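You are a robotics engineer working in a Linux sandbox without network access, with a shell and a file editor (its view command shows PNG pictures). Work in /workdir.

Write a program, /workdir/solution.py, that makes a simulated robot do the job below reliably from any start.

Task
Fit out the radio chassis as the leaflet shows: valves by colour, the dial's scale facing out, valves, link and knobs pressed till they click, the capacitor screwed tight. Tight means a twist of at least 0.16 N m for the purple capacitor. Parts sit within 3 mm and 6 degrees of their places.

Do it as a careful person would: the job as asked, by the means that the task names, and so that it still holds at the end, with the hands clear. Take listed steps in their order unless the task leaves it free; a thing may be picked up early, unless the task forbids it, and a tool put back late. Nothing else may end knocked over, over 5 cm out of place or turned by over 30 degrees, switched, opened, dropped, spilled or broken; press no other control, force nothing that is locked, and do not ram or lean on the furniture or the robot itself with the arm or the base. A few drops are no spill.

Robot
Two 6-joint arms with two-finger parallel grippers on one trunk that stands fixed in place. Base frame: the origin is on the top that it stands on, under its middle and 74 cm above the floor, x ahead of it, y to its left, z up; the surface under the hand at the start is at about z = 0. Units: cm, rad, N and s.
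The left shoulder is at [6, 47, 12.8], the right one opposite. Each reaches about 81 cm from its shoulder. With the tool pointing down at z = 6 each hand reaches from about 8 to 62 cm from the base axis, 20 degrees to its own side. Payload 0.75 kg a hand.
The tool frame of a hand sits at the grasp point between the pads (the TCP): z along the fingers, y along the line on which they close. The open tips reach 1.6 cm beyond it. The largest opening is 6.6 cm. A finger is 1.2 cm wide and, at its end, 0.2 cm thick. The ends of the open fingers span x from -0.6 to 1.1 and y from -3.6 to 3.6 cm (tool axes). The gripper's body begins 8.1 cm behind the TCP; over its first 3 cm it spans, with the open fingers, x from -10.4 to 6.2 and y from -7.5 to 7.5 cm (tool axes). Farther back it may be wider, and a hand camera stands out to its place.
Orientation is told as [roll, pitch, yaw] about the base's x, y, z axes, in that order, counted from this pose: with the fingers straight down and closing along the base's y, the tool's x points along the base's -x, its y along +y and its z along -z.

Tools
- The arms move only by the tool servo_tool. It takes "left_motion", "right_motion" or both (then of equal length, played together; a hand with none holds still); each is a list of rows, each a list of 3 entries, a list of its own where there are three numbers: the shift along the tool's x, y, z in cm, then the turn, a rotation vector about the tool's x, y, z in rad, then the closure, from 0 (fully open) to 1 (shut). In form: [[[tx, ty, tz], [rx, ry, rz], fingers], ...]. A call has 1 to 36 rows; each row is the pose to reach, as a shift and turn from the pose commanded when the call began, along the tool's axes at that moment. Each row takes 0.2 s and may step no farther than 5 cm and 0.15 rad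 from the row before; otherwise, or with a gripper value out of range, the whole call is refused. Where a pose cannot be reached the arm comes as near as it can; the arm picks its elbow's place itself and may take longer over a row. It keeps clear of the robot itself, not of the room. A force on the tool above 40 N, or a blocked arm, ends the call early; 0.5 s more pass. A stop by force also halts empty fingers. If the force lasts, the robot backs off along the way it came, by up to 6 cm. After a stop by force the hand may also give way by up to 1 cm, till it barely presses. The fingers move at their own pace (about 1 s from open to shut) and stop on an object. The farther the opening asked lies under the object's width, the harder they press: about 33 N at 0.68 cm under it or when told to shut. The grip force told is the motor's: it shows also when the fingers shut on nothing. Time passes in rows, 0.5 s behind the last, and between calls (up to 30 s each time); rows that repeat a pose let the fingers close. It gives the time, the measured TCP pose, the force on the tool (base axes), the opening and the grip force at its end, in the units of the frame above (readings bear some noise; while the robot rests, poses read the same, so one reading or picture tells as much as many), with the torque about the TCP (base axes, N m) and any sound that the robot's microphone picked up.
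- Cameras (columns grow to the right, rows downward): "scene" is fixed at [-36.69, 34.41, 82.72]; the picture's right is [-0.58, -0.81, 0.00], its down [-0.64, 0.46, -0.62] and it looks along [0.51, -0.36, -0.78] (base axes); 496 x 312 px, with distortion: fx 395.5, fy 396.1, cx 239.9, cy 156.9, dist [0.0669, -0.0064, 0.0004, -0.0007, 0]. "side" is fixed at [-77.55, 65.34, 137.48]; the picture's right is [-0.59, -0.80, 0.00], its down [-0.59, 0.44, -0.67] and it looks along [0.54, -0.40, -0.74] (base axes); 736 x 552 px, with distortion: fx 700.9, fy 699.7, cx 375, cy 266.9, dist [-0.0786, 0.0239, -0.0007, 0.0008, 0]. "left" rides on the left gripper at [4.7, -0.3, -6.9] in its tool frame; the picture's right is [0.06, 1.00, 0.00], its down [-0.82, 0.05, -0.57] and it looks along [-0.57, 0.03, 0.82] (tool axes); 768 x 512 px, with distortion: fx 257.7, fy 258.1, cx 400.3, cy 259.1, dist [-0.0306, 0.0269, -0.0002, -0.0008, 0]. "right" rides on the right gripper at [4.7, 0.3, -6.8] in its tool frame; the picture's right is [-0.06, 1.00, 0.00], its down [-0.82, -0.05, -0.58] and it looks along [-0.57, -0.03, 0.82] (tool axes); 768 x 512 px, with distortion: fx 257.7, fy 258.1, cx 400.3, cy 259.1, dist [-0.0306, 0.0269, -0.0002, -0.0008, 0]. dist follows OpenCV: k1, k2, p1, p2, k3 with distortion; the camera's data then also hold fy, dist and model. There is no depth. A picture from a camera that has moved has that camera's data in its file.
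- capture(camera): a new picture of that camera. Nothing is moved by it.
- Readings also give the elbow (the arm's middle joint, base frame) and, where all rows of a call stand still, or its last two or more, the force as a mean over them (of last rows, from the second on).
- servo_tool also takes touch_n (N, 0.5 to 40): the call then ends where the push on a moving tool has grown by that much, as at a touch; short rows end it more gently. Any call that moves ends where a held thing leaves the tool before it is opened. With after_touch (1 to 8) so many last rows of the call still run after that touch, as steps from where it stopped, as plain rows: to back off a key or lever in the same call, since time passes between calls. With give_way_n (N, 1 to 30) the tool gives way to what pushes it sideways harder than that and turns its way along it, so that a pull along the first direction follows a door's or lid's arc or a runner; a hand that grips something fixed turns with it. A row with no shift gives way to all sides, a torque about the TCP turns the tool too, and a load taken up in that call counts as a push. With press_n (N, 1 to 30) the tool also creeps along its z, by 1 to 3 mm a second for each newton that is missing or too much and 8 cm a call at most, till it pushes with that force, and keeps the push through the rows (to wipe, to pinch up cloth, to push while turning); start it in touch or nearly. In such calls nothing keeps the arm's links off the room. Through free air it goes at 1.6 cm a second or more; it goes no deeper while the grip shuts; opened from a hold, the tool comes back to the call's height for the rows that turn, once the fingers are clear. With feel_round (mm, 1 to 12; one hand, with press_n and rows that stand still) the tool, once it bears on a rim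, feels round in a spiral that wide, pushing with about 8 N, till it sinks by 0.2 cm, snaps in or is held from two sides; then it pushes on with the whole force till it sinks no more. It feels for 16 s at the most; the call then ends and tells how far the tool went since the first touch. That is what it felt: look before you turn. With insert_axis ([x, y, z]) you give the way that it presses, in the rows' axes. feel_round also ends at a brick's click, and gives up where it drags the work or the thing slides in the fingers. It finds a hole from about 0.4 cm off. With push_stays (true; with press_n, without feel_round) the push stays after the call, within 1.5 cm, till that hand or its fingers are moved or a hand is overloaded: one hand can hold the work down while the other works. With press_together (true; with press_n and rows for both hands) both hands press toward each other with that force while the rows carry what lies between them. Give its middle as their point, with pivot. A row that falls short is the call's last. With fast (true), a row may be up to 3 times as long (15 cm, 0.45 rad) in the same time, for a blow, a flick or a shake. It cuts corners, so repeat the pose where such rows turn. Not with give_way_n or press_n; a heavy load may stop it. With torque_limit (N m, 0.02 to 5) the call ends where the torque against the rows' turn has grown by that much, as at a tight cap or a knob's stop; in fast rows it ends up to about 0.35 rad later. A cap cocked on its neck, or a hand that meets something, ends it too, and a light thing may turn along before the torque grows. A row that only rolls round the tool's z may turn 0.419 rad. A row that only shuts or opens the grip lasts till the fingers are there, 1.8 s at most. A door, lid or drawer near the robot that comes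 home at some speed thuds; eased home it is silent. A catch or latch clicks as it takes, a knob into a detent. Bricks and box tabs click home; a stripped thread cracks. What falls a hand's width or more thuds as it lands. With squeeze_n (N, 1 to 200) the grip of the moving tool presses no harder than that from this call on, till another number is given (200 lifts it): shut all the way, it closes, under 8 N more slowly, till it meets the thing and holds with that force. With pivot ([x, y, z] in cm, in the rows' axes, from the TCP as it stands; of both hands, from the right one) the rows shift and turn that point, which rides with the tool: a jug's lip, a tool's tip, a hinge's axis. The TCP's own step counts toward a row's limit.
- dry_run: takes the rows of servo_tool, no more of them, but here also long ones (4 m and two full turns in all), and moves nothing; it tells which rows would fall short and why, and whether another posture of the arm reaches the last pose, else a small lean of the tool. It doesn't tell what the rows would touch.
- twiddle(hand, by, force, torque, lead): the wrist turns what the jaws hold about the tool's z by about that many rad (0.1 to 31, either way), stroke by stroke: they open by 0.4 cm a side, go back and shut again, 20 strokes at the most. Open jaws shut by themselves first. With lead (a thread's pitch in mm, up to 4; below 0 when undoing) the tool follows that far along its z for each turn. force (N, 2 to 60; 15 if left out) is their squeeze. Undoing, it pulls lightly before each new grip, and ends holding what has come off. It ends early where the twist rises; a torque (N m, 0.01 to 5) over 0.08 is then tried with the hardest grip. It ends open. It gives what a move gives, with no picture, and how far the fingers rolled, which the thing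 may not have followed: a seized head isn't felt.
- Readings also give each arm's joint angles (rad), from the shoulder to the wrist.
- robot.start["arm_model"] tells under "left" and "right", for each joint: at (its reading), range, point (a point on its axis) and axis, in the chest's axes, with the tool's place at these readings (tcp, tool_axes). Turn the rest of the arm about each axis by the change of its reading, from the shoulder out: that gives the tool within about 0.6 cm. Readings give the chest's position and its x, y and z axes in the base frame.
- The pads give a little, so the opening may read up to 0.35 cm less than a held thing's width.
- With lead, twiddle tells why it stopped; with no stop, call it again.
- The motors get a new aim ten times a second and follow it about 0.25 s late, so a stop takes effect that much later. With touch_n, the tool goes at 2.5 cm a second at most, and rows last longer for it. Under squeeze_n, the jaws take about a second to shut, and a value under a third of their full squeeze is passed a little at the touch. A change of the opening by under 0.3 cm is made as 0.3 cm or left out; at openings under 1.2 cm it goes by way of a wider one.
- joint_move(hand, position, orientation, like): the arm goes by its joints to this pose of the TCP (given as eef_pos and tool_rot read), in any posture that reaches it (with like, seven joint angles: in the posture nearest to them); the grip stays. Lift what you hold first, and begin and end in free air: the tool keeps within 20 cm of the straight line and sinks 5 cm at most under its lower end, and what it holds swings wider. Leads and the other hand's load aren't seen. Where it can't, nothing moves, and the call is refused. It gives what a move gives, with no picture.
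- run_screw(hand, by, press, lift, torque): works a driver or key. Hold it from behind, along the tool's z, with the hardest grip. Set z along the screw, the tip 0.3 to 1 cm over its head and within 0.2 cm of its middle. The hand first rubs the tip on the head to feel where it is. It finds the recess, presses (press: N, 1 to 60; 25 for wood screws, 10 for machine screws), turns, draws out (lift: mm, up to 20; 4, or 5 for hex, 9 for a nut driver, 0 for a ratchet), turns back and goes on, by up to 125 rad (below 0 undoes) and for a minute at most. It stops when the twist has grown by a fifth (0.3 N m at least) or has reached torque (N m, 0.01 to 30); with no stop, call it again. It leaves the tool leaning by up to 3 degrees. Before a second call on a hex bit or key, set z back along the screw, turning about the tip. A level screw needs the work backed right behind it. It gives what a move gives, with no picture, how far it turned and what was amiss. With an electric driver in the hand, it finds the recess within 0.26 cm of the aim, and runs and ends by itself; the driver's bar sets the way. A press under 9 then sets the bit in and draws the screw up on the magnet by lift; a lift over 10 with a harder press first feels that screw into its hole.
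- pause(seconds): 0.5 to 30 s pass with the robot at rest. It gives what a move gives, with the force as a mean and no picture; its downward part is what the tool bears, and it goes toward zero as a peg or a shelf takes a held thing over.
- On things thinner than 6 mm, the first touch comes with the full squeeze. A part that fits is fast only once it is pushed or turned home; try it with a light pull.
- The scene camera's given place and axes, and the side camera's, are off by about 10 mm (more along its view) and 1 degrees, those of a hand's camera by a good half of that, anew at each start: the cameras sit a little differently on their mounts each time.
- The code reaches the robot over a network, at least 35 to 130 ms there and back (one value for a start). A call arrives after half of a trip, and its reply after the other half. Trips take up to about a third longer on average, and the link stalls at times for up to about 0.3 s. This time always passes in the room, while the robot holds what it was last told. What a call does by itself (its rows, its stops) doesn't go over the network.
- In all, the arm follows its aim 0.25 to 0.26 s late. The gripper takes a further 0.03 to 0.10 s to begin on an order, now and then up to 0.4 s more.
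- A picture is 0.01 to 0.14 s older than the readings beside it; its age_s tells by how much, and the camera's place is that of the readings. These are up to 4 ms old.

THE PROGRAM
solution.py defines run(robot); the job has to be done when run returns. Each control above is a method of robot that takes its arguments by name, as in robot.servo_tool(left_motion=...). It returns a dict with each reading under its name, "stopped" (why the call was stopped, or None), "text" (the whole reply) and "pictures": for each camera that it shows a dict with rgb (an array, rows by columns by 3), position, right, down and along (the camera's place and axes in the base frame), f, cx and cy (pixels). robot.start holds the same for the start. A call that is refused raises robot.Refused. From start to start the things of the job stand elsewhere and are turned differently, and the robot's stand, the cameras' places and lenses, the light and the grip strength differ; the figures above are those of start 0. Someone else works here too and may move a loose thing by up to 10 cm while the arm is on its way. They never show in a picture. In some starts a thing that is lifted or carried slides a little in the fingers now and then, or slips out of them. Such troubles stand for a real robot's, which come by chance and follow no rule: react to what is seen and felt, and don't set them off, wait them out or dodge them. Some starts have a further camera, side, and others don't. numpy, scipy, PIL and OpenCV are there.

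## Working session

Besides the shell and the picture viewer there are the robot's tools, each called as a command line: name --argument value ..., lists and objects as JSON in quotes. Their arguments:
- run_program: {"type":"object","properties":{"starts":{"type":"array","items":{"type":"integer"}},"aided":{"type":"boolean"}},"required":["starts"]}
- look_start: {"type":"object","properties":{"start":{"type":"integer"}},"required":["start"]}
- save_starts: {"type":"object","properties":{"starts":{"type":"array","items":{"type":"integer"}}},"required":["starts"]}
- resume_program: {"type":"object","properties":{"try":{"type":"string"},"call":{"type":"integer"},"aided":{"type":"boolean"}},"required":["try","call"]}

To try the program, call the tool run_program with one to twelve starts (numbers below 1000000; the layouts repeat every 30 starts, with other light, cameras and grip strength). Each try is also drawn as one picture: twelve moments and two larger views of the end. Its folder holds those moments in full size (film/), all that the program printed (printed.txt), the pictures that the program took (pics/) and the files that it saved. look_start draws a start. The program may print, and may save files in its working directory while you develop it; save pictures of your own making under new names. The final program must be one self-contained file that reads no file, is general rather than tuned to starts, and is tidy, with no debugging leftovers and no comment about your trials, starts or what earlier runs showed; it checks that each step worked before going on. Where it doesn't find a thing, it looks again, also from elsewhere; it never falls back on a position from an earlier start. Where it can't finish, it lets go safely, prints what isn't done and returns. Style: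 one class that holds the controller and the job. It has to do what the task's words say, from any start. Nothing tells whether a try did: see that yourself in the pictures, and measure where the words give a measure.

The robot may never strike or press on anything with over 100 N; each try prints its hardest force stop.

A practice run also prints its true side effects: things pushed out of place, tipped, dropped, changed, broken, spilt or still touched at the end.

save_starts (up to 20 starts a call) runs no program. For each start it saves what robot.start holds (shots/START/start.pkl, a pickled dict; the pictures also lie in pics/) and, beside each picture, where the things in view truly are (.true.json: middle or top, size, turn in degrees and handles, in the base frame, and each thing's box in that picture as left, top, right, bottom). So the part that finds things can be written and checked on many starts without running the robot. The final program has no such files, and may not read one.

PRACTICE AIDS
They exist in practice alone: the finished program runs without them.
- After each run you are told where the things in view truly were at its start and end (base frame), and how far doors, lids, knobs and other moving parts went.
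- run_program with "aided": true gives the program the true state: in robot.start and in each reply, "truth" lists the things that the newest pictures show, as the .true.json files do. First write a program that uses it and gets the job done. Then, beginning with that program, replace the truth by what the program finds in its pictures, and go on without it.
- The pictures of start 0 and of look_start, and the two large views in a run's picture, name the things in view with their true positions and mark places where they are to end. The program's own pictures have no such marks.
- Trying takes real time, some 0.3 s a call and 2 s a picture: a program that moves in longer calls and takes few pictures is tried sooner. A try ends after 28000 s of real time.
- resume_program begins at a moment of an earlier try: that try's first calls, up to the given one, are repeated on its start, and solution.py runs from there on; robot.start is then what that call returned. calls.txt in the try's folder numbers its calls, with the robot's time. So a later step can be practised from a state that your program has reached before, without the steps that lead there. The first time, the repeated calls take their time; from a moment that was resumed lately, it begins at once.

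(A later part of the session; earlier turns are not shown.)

```bash
cd /workdir/dev; ls -la . src; wc -l src/*.py radio.py aid.py; cat src/1head.py src/2geo.py
```

```text
.:
total 318716
drwxr-xr-x 4 agent agent      4096 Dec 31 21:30 .
drwxr-xr-x 8 agent agent      4096 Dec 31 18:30 ..
drwxr-xr-x 2 agent agent      4096 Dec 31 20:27 __pycache__
-rw-r--r-- 1 agent agent       730 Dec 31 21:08 a1.py
-rw-r--r-- 1 agent agent       281 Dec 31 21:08 a2.py
-rw-r--r-- 1 agent agent       420 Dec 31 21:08 a3.py
-rw-r--r-- 1 agent agent       712 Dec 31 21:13 a4.py
-rw-r--r-- 1 agent agent      1061 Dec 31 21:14 a5.py
-rw-r--r-- 1 agent agent      1310 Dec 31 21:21 a6.py
-rw-r--r-- 1 agent agent       840 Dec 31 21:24 a7.py
-rw-r--r-- 1 agent agent      8060 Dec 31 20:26 aid.py
-rw-r--r-- 1 agent agent      2027 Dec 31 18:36 ba0.py
-rw-r--r-- 1 agent agent      2830 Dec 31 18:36 ba1.py
-rw-r--r-- 1 agent agent      1500 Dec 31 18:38 ba2.py
-rw-r--r-- 1 agent agent     50494 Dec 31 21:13 ba3.pkl
-rw-r--r-- 1 agent agent      2731 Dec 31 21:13 ba3.py
-rw-r--r-- 1 agent agent     17154 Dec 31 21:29 bad.pkl
-rw-r--r-- 1 agent agent       129 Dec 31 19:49 build.py
-rw-r--r-- 1 agent agent      1190 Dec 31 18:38 ca.py
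-rw-r--r-- 1 agent agent      1066 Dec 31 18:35 cam.py
-rw-r--r-- 1 agent agent      1486 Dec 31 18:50 cl.py
-rw-r--r-- 1 agent agent 236032367 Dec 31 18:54 close.pkl
-rw-r--r-- 1 agent agent      2127 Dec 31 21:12 col.py
-rw-r--r-- 1 agent agent      2187 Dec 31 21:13 col2.py
-rw-r--r-- 1 agent agent     26488 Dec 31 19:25 core.py
-rw-r--r-- 1 agent agent      1737 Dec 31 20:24 dat.py
-rw-r--r-- 1 agent agent       992 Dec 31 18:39 e2.py
-rw-r--r-- 1 agent agent       502 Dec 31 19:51 ed.py
-rw-r--r-- 1 agent agent      1740 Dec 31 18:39 elev.py
-rw-r--r-- 1 agent agent       873 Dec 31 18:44 fi.py
-rw-r--r-- 1 agent agent      2726 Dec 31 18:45 fi2.py
-rw-r--r-- 1 agent agent      1534 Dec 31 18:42 fr.py
-rw-r--r-- 1 agent agent      1371 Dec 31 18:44 fr2.py
-rw-r--r-- 1 agent agent       448 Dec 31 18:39 g.npy
-rw-r--r-- 1 agent agent      1746 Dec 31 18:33 h.py
-rw-r--r-- 1 agent agent      2661 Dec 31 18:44 kin.py
-rw-r--r-- 1 agent agent      1611 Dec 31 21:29 lo.py
-rw-r--r-- 1 agent agent      1335 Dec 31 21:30 lo2.py
-rw-r--r-- 1 agent agent       803 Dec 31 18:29 mont.py
-rw-r--r-- 1 agent agent     62547 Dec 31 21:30 radio.py
-rw-r--r-- 1 agent agent       929 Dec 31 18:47 rec.py
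-rw-r--r-- 1 agent agent       860 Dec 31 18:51 rp.py
-rw-r--r-- 1 agent agent      1180 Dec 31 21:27 se.py
-rw-r--r-- 1 agent agent      4206 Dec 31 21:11 sh.py
drwxr-xr-x 2 agent agent      4096 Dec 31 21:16 src
-rw-r--r-- 1 agent agent      1075 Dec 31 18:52 t1.py
-rw-r--r-- 1 agent agent       613 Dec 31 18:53 t2.py
-rw-r--r-- 1 agent agent       632 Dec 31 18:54 t3.py
-rw-r--r-- 1 agent agent       309 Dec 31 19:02 t4.py
-rw-r--r-- 1 agent agent      2004 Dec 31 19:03 t5.py
-rw-r--r-- 1 agent agent      1942 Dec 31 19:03 t6.py
-rw-r--r-- 1 agent agent       700 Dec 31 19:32 t7.py
-rw-r--r-- 1 agent agent      1173 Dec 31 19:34 t8.py
-rw-r--r-- 1 agent agent      3772 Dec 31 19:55 t9.py
-rw-r--r-- 1 agent agent  89931977 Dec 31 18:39 views.pkl
-rw-r--r-- 1 agent agent      3264 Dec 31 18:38 vis.py
-rw-r--r-- 1 agent agent      5744 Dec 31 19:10 x1.py

src:
total 88
drwxr-xr-x 2 agent agent  4096 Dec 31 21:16 .
drwxr-xr-x 4 agent agent  4096 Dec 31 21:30 ..
-rw-r--r-- 1 agent agent  4961 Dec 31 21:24 1head.py
-rw-r--r-- 1 agent agent  1120 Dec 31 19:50 2geo.py
-rw-r--r-- 1 agent agent  6324 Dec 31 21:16 3vis.py
-rw-r--r-- 1 agent agent  8184 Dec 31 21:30 3w_look.py
-rw-r--r-- 1 agent agent  3687 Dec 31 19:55 4solid.py
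-rw-r--r-- 1 agent agent 10064 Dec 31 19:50 5arm.py
-rw-r--r-- 1 agent agent  9095 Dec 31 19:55 6plan.py
-rw-r--r-- 1 agent agent  8007 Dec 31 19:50 7see.py
-rw-r--r-- 1 agent agent  1392 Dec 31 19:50 8find.py
-rw-r--r-- 1 agent agent  9713 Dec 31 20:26 9job.py
    78 src/1head.py
    51 src/2geo.py
   119 src/3vis.py
   147 src/3w_look.py
    75 src/4solid.py
   199 src/5arm.py
   156 src/6plan.py
   142 src/7see.py
    30 src/8find.py
   204 src/9job.py
  1201 radio.py
   113 aid.py
  2515 total
"""Fits out a radio chassis with two light arms and their hand cameras.

Lengths are in cm. Unless told otherwise, poses are 4x4 matrices in the chassis's frame: the
origin is on the table under its middle, x points to its back, y to its left and z up. A part's
own origin is the middle of its foot.
"""
import contextlib
import functools
import itertools
import re
from collections import namedtuple
from types import SimpleNamespace

import cv2
import numpy as np
from scipy.spatial.transform import Rotation

UP = np.array([0.0, 0.0, 1.0])
DOWN = np.diag([-1.0, 1.0, -1.0])          # the tool's axes with the fingers straight down
JOINTS = [0, 1, 3, 4, 5, 6]                # the readings that belong to real joints
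STIFFNESS = np.array([70, 260, 265, 45, 115, 10]) * 100.0    # of the joints, N cm / rad
OPEN = 6.6
PLAY = 1.4                                 # how much wider than a part the fingers open for it
WRIST = (0, 0, -20)                        # in the tool's axes
REACH = 59.3                               # from shoulder to wrist, a little short of a straight arm
LUMA = np.array([0.299, 0.587, 0.114])
# A finger's outline as its camera sees it (tool axes, y counted from the pad).
FINGER = np.array([[2.02, 2.89, -4.44], [0.91, 0.02, 1.65], [-0.09, -0.02, 1.55], [-3.5, 0.93, -7.51]])

DECK = 4.2
SOCKETS = {"red": (0.4, 12.4), "yellow": (0.4, 6.2), "green": (0.4, 0.0), "blue": (0.4, -6.2),
           "white": (0.4, -12.4), "link": (6.8, -5.4)}
COILS = [(6.8, 13.0), (6.8, 6.6)]
STUD = (6.8, 0.4)
SPINDLES = [(-6.2, -3.0), (-6.2, -8.2), (-6.2, -13.4)]
SLOT = (-6.6, 8.0)
FREE_SPOTS = [(-3.3, -3.1), (-3.3, -9.3), (-3.3, 3.1)]       # on the deck, for passing a part to the other hand
VALVES = ("white", "blue", "green", "yellow", "red")
# Colour steps are differences of log RGB, so that neither light nor colour cast changes them.
RING_STEPS = {"red": (-0.33, -0.95, -0.87), "yellow": (0.0, -0.17, -1.0), "green": (-0.82, -0.44, -0.73),
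              "blue": (-0.96, -0.51, 0.15), "white": (0.4, 0.43, 0.55), "link": (-1.2, -1.2, -1.1)}
# Paints are log RGB too, counted from the table's wood. Shiny ones show only where they face up.
PAINTS = {"metal": (0.55, 0.85, 1.08), "brass": (0.25, 0.22, -0.3), "cream": (0.8, 1.03, 1.2),
          "purple": (-0.25, -0.15, 0.75), "black": (-1.2, -1.05, -0.9), "copper": (-0.5, -1.2, -1.6),
          "hollow": (-1.9, -2.0, -1.9), "anode": (-0.58, -0.46, -0.28), "mica": (0.3, 0.55, 0.78),
          "scale": (0.75, 0.92, 0.85), "back": (-1.15, -1.2, -1.25), "strip": (0.4, -0.35, -0.25),
          "paper": (0.85, 1.1, 1.3), "pine": (0.5, 0.62, 0.52),
          "red": (0.15, -0.78, -0.87), "yellow": (0.3, 0.3, -0.55),
          "green": (-0.7, 0.0, -0.33), "blue": (-0.85, -0.27, 0.45), "white": (0.25, 0.5, 0.7)}
SHINY = ("metal", "brass", "cream")
WOOD = np.array([4.51, 4.22, 3.91])
PROFILES = {"capacitor": [(0, 0, "metal"), (1.57, 0, "metal"), (1.6, 1.24, "purple"), (1.58, 5.52, "metal"),
                          (1.6, 5.73, "metal"), (1.41, 6.05, "metal"), (0, 6.05, None)],
            "link": [(0, 1.18, "black"), (1.24, 1.18, "black"), (1.24, 3.22, "black"), (1.04, 3.42, "black"),
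                     (0, 3.42, None)],
            "shield": [(0, 0, "hollow"), (1.85, 0, "copper"), (1.87, 6.5, None), (1.6, 6.57, "hollow"), (0, 6.57, None)],
            "knob": [(0, 0, "cream"), (1.46, 0, "cream"), (1.46, 1.84, "cream"), (0.79, 2.07, "brass"), (0, 2.07, None)]}
STANDS = {"rack": (11.6, 18, 2), "block": (4.5, 14.5, 2)}      # for the valves and the link; for the dial
LEANING = np.array([[0.891, 0, 0.454, 0], [0, 1, 0, 0], [-0.454, 0, 0.891, 0], [0, 0, 0, 1]])      # the leaflet's face

# hold: where the pads take the part, above its foot; gap: the opening when it is held there;
# hover, spring and seat: the foot's height over its place, where its catch begins, and when home;
# turns: in how many ways round it may be taken and set.
Kind = namedtuple("Kind", "width length height hold gap hover spring seat turns leans")
SOME, MUCH = (0, 0.15, -0.15, 0.28, -0.28, 0.38, 0.46, -0.42), (0, -0.15, 0.2, -0.3, 0.4, -0.45, 0.55, -0.6, 0.65, 0.75)
KINDS = {"can": Kind(3.1, 3.1, 5.8, 4.2, 2.96, 9.7, None, 4.2, 4, SOME),
         "capacitor": Kind(3.2, 3.2, 6.0, 4.2, 3.08, 6.5, None, 4.8, 24, (0,)),
         "link": Kind(2.5, 2.5, 3.4, 2.6, 2.35, 6.4, 5.05, 4.5, 24, SOME),
         "red": Kind(3.0, 3.0, 8.0, 4.2, 2.7, 6.4, 5.05, 4.5, 24, SOME),
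         "yellow": Kind(3.4, 3.4, 9.2, 4.2, 2.8, 6.4, 5.05, 4.5, 24, SOME),
         "green": Kind(3.0, 3.0, 7.4, 4.2, 2.7, 6.4, 5.05, 4.5, 24, SOME),
         "blue": Kind(3.0, 3.0, 8.8, 4.2, 2.7, 6.4, 5.05, 4.5, 24, SOME),
         "white": Kind(3.4, 3.4, 9.9, 4.2, 2.8, 6.4, 5.05, 4.5, 24, SOME),
         "shield": Kind(3.8, 3.8, 6.6, 4.7, 3.69, 12.5, None, 4.4, 24, SOME),
         "dial": Kind(0.4, 12.0, 5.5, 4.1, 0.27, 7.8, None, 4.2, 1, MUCH),
         "knob": Kind(2.9, 2.9, 2.0, 1.35, 2.7, 7.0, 5.6, 4.7, 24, MUCH)}


class Trouble(Exception):
    """A step did not work."""


class Lost(Trouble):
    """A part is not where it was thought to be."""


def frame(place=(0, 0, 0), axes=np.eye(3)):
    pose = np.eye(4)
    pose[:3, :3], pose[:3, 3] = axes, place
    return pose


def spin(vector):
    return cv2.Rodrigues(np.asarray(vector, float))[0]


def step(six):
    return frame(six[:3], spin(six[3:]))


def six(pose):
    return np.r_[pose[:3, 3], Rotation.from_matrix(pose[:3, :3]).as_rotvec()]


def inverse(pose):
    return frame(-pose[:3, 3] @ pose[:3, :3], pose[:3, :3].T)


def apply(pose, points):
    return np.asarray(points, float) @ pose[:3, :3].T + pose[:3, 3]


def shifted(pose, shift):
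    return frame(shift) @ pose


def upright(x, y, z, yaw=0.0):
    return frame((x, y, z), spin((0, 0, yaw)))


def tool(place, yaw=0.0, lean=0.0):
    """A tool pose. With a positive lean the fingers point ahead and the camera is on the low side."""
    return frame(place, spin((0, 0, yaw)) @ spin((0, -lean, 0)) @ DOWN)


def grid(*axes):
    return np.stack(np.meshgrid(*axes, indexing="ij"), -1).reshape(-1, len(axes))
```

```bash
cd /workdir/dev; cat src/3vis.py src/3w_look.py
```

```text
# Outlines are rows of: point (3), direction (3), colour step from right to left (3), weight.

def edges(points, directions, colour=None, weight=1.0):
    rows = np.empty((len(points), 10))
    rows[:, :3], rows[:, 3:6], rows[:, 9] = points, directions, weight
    rows[:, 6:9] = np.nan if colour is None else colour
    return rows


def circle(centre, radius, count, colour=None, weight=1.0):
    angle = np.arange(count) * 2 * np.pi / count
    out = np.c_[np.cos(angle), np.sin(angle), 0 * angle]
    return edges(np.asarray(centre) + radius * out, np.cross(UP, out), colour, weight)


def line(start, end, count, colour=None, weight=1.0):
    start, way = np.asarray(start, float), np.subtract(end, start)
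    along = (np.arange(count)[:, None] + 1) / (count + 1)
    return edges(start + along * way, way / np.linalg.norm(way), colour, weight)


def chassis_outline(eye):
    rows = []
    for name, place in SOCKETS.items():
        ring = circle((*place, DECK + 0.2), 2.35, 48, RING_STEPS[name], 0.3 if name == "yellow" else 1)
        ring[:, 2] -= 0.2 * (((ring[:, :2] - place) * (eye[:2] - ring[:, :2])).sum(1) > 0)
        top = ring[:, :3] + (eye - ring[:, :3]) * 1.4 / (eye[2] - DECK)
        rows.append(ring[np.linalg.norm(top[:, :2] - place, axis=1) > 1.65])
    rows.append(circle((*STUD, DECK + 0.2), 1.19, 24, (-1.2, -1.5, -1.7)))
    rows += [circle((*place, DECK + 0.25), 0.73, 10, (-0.25, -0.45, -1.0), 0.3) for place in SPINDLES]
    return np.vstack(rows)


def finger_outline(gap):
    rows = []
    for side in (1, -1):
        corners = ((FINGER + (0, gap / 2, 0)) * (1, side, 1))[::side]
        for start, end in zip(corners, corners[1:]):
            rows.append(line(start, end, 4 + int(3 * np.linalg.norm(end - start)), (-1.3, -1.2, -1.1)))
    return np.vstack(rows)


def develop(shot):
    """A picture without lens distortion, ready for measuring."""
    focal = np.array([shot["f"], shot.get("fy", shot["f"])])
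    centre = np.array([shot["cx"], shot["cy"]])
    matrix = np.array([[focal[0], 0, centre[0]], [0, focal[1], centre[1]], [0, 0, 1]])
    height, width = shot["rgb"].shape[:2]
    across, down = cv2.initUndistortRectifyMap(matrix, np.array(shot.get("dist", [0] * 5), float), None,
                                               matrix, (width, height), cv2.CV_32FC1)
    rgb = cv2.remap(np.ascontiguousarray(shot["rgb"]), across, down, cv2.INTER_CUBIC)
    left, _, right = np.linalg.svd(np.array([shot["right"], shot["down"], shot["along"]]).T)
    clear = (across > 2) & (across < width - 3) & (down > 2) & (down < height - 3)
    rgb = cv2.GaussianBlur(rgb.astype(np.float32), (0, 0), 0.7)
    logs = np.log(rgb + 8) - WOOD.astype(np.float32)
    wood = logs[clear & (logs.std(2) < 0.1) & (abs(logs[..., 1]) < 0.7)]
    return SimpleNamespace(rgb=rgb, logs=logs - wood.sum(0) / np.float32(len(wood) + 10000), focal=focal, centre=centre,
                           clear=clear.astype(np.uint8), told=frame(shot["position"], left @ right))


def pixels(picture, points):
    """Where points given in the camera's axes lie in its picture."""
    return points[..., :2] / np.maximum(points[..., 2:], 0.3) * picture.focal + picture.centre


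def sample(image, where):
    flat = np.clip(where, -9, 4000).astype(np.float32).reshape(-1, 2)
    padded = np.concatenate([flat, np.zeros((-len(flat) % 1024 + 1024, 2), np.float32)]).reshape(-1, 1024, 2)
    values = cv2.remap(image, padded, None, cv2.INTER_LINEAR).reshape(-1, *image.shape[2:])
    return values[:len(flat)].reshape(*where.shape[:-1], *image.shape[2:])


def find_edges(picture, pose, rows, reach):
    """Seeks each outline point across its edge. pose leads into the camera's axes."""
    at = pixels(picture, apply(pose, rows[:, :3]))
    along = pixels(picture, apply(pose, rows[:, :3] + 0.01 * rows[:, 3:6])) - at
    along /= np.linalg.norm(along, axis=1, keepdims=True) + 1e-12
    across = np.c_[along[:, 1], -along[:, 0]]
    offsets = np.arange(-reach - 2, reach + 2.01, 0.5)
    probes = at[:, None] + offsets[:, None] * across[:, None]
    values = sum(sample(picture.rgb, probes + k * along[:, None]) for k in (-1, 0, 1)) / 3
    logs, luma = np.log(values + 8), values @ LUMA
    slope = (luma[:, 5:-3] - luma[:, 3:-5]) * np.sign(luma[:, 8:] - luma[:, :-8])
    wanted = rows[:, None, 6:9]
    miss = np.linalg.norm(logs[:, 8:] - logs[:, :-8] - wanted, axis=2) / np.linalg.norm(wanted, axis=2)
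    near = np.exp(-0.5 * (offsets[4:-4] / reach) ** 2)
    merit = slope * np.clip(2 * (0.85 - np.nan_to_num(miss)), 0, 1) * near
    merit = merit[:, 1:-1] * (slope[:, 1:-1] >= slope[:, 2:]) * (slope[:, 1:-1] >= slope[:, :-2])
    index, best = np.arange(len(rows)), merit.argmax(1)
    before, peak, after = (slope[index, best + k] for k in range(3))
    fine = np.clip(0.5 * (before - after) / np.minimum(before - 2 * peak + after, -1e-6), -1, 1)
    found = at + (offsets[best + 5] + 0.5 * fine)[:, None] * across
    seen = sample(picture.clear, at) > 0
    return found, across, seen, seen & (merit[index, best] > 2.0) & (sample(picture.clear, found) > 0)


def fit_outline(picture, outline, pose_of, spread, reaches=(6, 4, 3, 2, 2)):
    """Fits the parameters of pose_of (thing to camera), each expected within its spread of zero."""
    spread = np.asarray(spread, float)
    values = np.zeros(len(spread))
    for reach in reaches:
        rows = outline(inverse(pose_of(values))[:3, 3])
        found, across, seen, good = find_edges(picture, pose_of(values), rows, reach)

        def misses(at):
            return ((pixels(picture, apply(pose_of(at), rows[:, :3])) - found) * across).sum(1)

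        slopes = np.array([misses(values + 1e-4 * e) - misses(values) for e in np.eye(len(values))]).T / 1e-4
        for _ in range(6):
            miss = misses(values)
            weight = good * rows[:, 9] / (1 + (miss / max(reach / 4, 0.6)) ** 2) ** 2
            information = slopes.T @ (weight[:, None] * slopes)
            values = values - np.linalg.solve(information + np.diag(spread ** -2),
                                              slopes.T @ (weight * miss) + values / spread ** 2)
    hits = good & (abs(misses(values)) < 1)
    return SimpleNamespace(values=values, information=information, hits=int(hits.sum()),
                           share=hits.sum() / max(seen.sum(), 1))




# A look is a thing's edges: outline rows, and for the face on either side its normal and its paint.
Look = namedtuple("Look", "rows normals colours least sharp")


def body(plan, profile, pose=np.eye(4), pitch=0.4):
    """The edges of a shape whose plan is scaled by a profile of (radius, height, paint of the next face)."""
    corners = apply(pose, [np.c_[radius * plan, np.full(len(plan), z)] for radius, z, _ in profile])
    ahead = np.roll(corners, -1, 1)
    normals = np.cross(ahead[:-1] - corners[1:], ahead[1:] - corners[:-1])
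    normals /= np.linalg.norm(normals, axis=2, keepdims=True)
    found = []
    for i, k in np.ndindex(normals.shape[:2]):
        for end, faces in ((ahead[i, k], [(i, k), (i - 1, k)]), (corners[i + 1, k], [(i, k - 1), (i, k)])):
            length = np.linalg.norm(end - corners[i, k])
            if length > 0.05 and faces[1][0] >= 0:
                sides, paints = [normals[face] for face in faces], [profile[j][2] for j, _ in faces]
                colours = [PAINTS.get(paint, (0, 0, 0)) for paint in paints]
                least = [2 if paint is None else 0.5 if paint in SHINY else -2 for paint in paints]
                sharp = paints[0] != paints[1] or sides[0] @ sides[1] < 0.5
                found += [(row, sides, colours, least, sharp)
                          for row in line(corners[i, k], end, max(1, int(length / pitch)))]
    return found


@functools.cache
def look_of(name):
    disc, square = circle((0, 0, 0), 1.005, 24)[:, :2], np.array([[1, 1], [-1, 1], [-1, -1], [1, -1]])
    if name == "can":
        found = (body(square, [(0, 0, None), (1.52, 0, "metal"), (1.52, 5.79, "metal"), (0, 5.79, None)])
                 + body(disc[::2], [(1, 5.93, "metal"), (0.41, 5.93, "brass"), (0, 5.93, None)]))
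    elif name == "dial":
        found = body(square * (2.75, 6), [(0, -0.22, "scale"), (1, -0.22, "strip"), (1, 0.22, "back"), (0, 0.22, None)],
                     frame((0, 0, 2.75), spin((0, np.pi / 2, 0))))
        found = [edge for edge in found if edge[0][2] > 1.5]
    elif name == "leaflet":
        found = body(square * (15, 21), [(0, -0.1, None), (1, -0.1, None), (1, 0, "paper"), (0, 0, None)],
                     LEANING @ frame((0, 0, 15), spin((0, -np.pi / 2, 0))), 1.5)
    elif name in VALVES:
        top = KINDS[name].height - 1.46
        found = body(disc, [(0, 1.2, None), (1.49, 1.2, name), (1.49, 3.05, None)], pitch=0.19)
        for radius, low, high, paint in ((0.99, 4.1, 4.11, "mica"), (0.66, 4.1, top, "anode"), (0.97, top, top + 0.01, "mica")):
            found += body(disc[::2] * 1.02, [(0, low, None), (radius, low, paint), (radius, high, None)], pitch=0.5)
    else:
        found = body(disc, PROFILES[name])
    return Look(*map(np.array, zip(*found)))


def shown(look, eye):
    """For each edge that shows from eye, which of its two faces are turned that way."""
    faces = ((eye - look.rows[:, :3])[:, None] * look.normals).sum(2) > 0
    return faces & ((faces[:, 0] != faces[:, 1]) | look.sharp)[:, None]


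def unlike(picture, points, colours):
    """How far the picture is from the given colours at points in the camera's axes; shade counts less than hue."""
    off = sample(picture.logs, pixels(picture, points)) - colours
    shade = off.mean(-1)
    return 0.5 * (((off ** 2).sum(-1) - 3 * shade ** 2) / 0.25 ** 2 + (shade / 0.55) ** 2)


def probes(picture, rows, into, shifts):
    """Outline points in the camera's axes for each shift, which of them are in view, and a pixel's step to their left."""
    points = apply(into, rows[:, :3])
    left = np.cross(rows[:, 3:6] @ into[:3, :3].T, points)
    left *= points[:, 2:] / picture.focal[0] / np.linalg.norm(left, axis=1, keepdims=True)
    points = points + (shifts @ picture.pose[:3, :3])[:, None]
    return points, sample(picture.clear, pixels(picture, points)) * (points[..., 2] > 1), left


def match(picture, name, pose, shifts, depth=3):
    """For each shift of pose: how well the paints end at the outline, summed, and the count of its points in view."""
    look, into = look_of(name), inverse(picture.pose) @ pose
    row, side = np.nonzero(shown(look, inverse(into)[:3, 3]) & (look.normals @ pose[2, :3] > look.least))
    points, seen, left = probes(picture, look.rows[row], into, shifts)
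    inward, colours = depth * left * (1 - 2 * side)[:, None], np.float32(look.colours[row, side])
    inside, outside = unlike(picture, points + inward, colours), unlike(picture, points - inward, colours)
    return (np.exp(-np.minimum(inside, outside)) * np.tanh(2 * (outside - inside)) * seen).sum(1), seen.sum(1)


def contrast(picture, name, pose, shifts):
    """For each shift of pose: how crisp an edge the picture has along the outline, whatever its colours."""
    look, into = look_of(name), inverse(picture.pose) @ pose
    points, seen, left = probes(picture, look.rows[shown(look, inverse(into)[:3, 3]).any(1)], into, shifts)
    at = pixels(picture, points)
    across = pixels(picture, points + 1.5 * left) - at
    steps = [np.linalg.norm(sample(picture.logs, at + way) - sample(picture.logs, at - way), axis=2)
             for way in (across, across[..., ::-1] * (1, -1))]
    return ((steps[0] - steps[1]) / (steps[0] + steps[1] + 0.12) * seen).sum(1) / (seen.sum(1) + 8)


def search(pictures, name, rests, key, pitch, area):
    """Tries a look in each of its rests all over an area, wherever the paint of key shows at the height of key.

    Yields the best matches in turn."""
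    xs, ys = (np.arange(low, high, pitch) for low, high in area)
    places = grid(xs, ys, [0])

    def widened(values, by):
        return cv2.dilate(values.reshape(len(xs), -1), np.ones((by, by))).ravel()

    hope = np.zeros(len(places))
    for picture in pictures:
        at = apply(inverse(picture.pose), places + key[1] * UP)
        hope += (unlike(picture, at, np.float32(PAINTS[key[0]])) < 0.7) * sample(picture.clear, pixels(picture, at))
    hopeful = np.flatnonzero(widened(hope, 5))
    tiles = places[hopeful, :2] // (16 * pitch) @ (1, 1000)
    total, count = np.zeros((2, len(rests), len(places)), np.float32)
    for picture, (k, rest) in itertools.product(pictures, enumerate(rests)):
        gain = np.zeros(len(places), np.float32)
        for tile in np.unique(tiles[np.linalg.norm(places[hopeful, :2] - picture.pose[:2, 3], axis=1) < 36]):
            some = hopeful[tiles == tile]
            middle = places[some].mean(0)
            gain[some], points = match(picture, name, shifted(rest, middle), places[some] - middle, 2 + 4 * pitch)
            count[k, some] += points
        total[k] += widened(gain, 3) if pitch < 0.5 else gain
    scores = total / (count + 30) * (count > 0)
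    for _ in range(8):
        k, best = np.unravel_index(scores.argmax(), scores.shape)
        yield scores[k, best], shifted(rests[k], places[best])
        scores[:, np.linalg.norm(places - places[best], axis=1) < 2.7] = 0


def locate(picture, name, pose, pivot, spread, shifts, turns=((0, 0, 0),), W=(1,1), margin=0.1):
    """Fits a look near pose, or near the best of some shifts and turns; these and spread are in pivot's axes.

    Gives the pose, and how well it matches (0 to 1)."""
    look = look_of(name)

    def posed(values):
        return pivot @ step(values) @ inverse(pivot) @ pose

    def scores(values, ways):
        gain, count = match(picture, name, posed(values), ways @ pivot[:3, :3].T)
        return (W[0] * gain / (count + 8) + W[1] * contrast(picture, name, posed(values), ways @ pivot[:3, :3].T)) / sum(W)

    coarse = np.array([scores(np.r_[0, 0, 0, turn], shifts) for turn in turns])
    turn, shift = np.unravel_index(coarse.argmax(), coarse.shape)
    found = []
    for start, bonus in ((np.zeros(6), margin), (np.r_[shifts[shift], turns[turn]], 0)):
        fit = fit_outline(picture, lambda eye: look.rows[shown(look, eye).any(1)],
                          lambda v: inverse(picture.pose) @ posed(start + v), spread, (5, 4, 3, 2))
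        score = scores(start + fit.values, np.zeros((1, 3)))[0]
        found.append((score + bonus, posed(start + fit.values), score))
    locate.found = found
    return max(found, key=lambda each: each[0])[1:]
```

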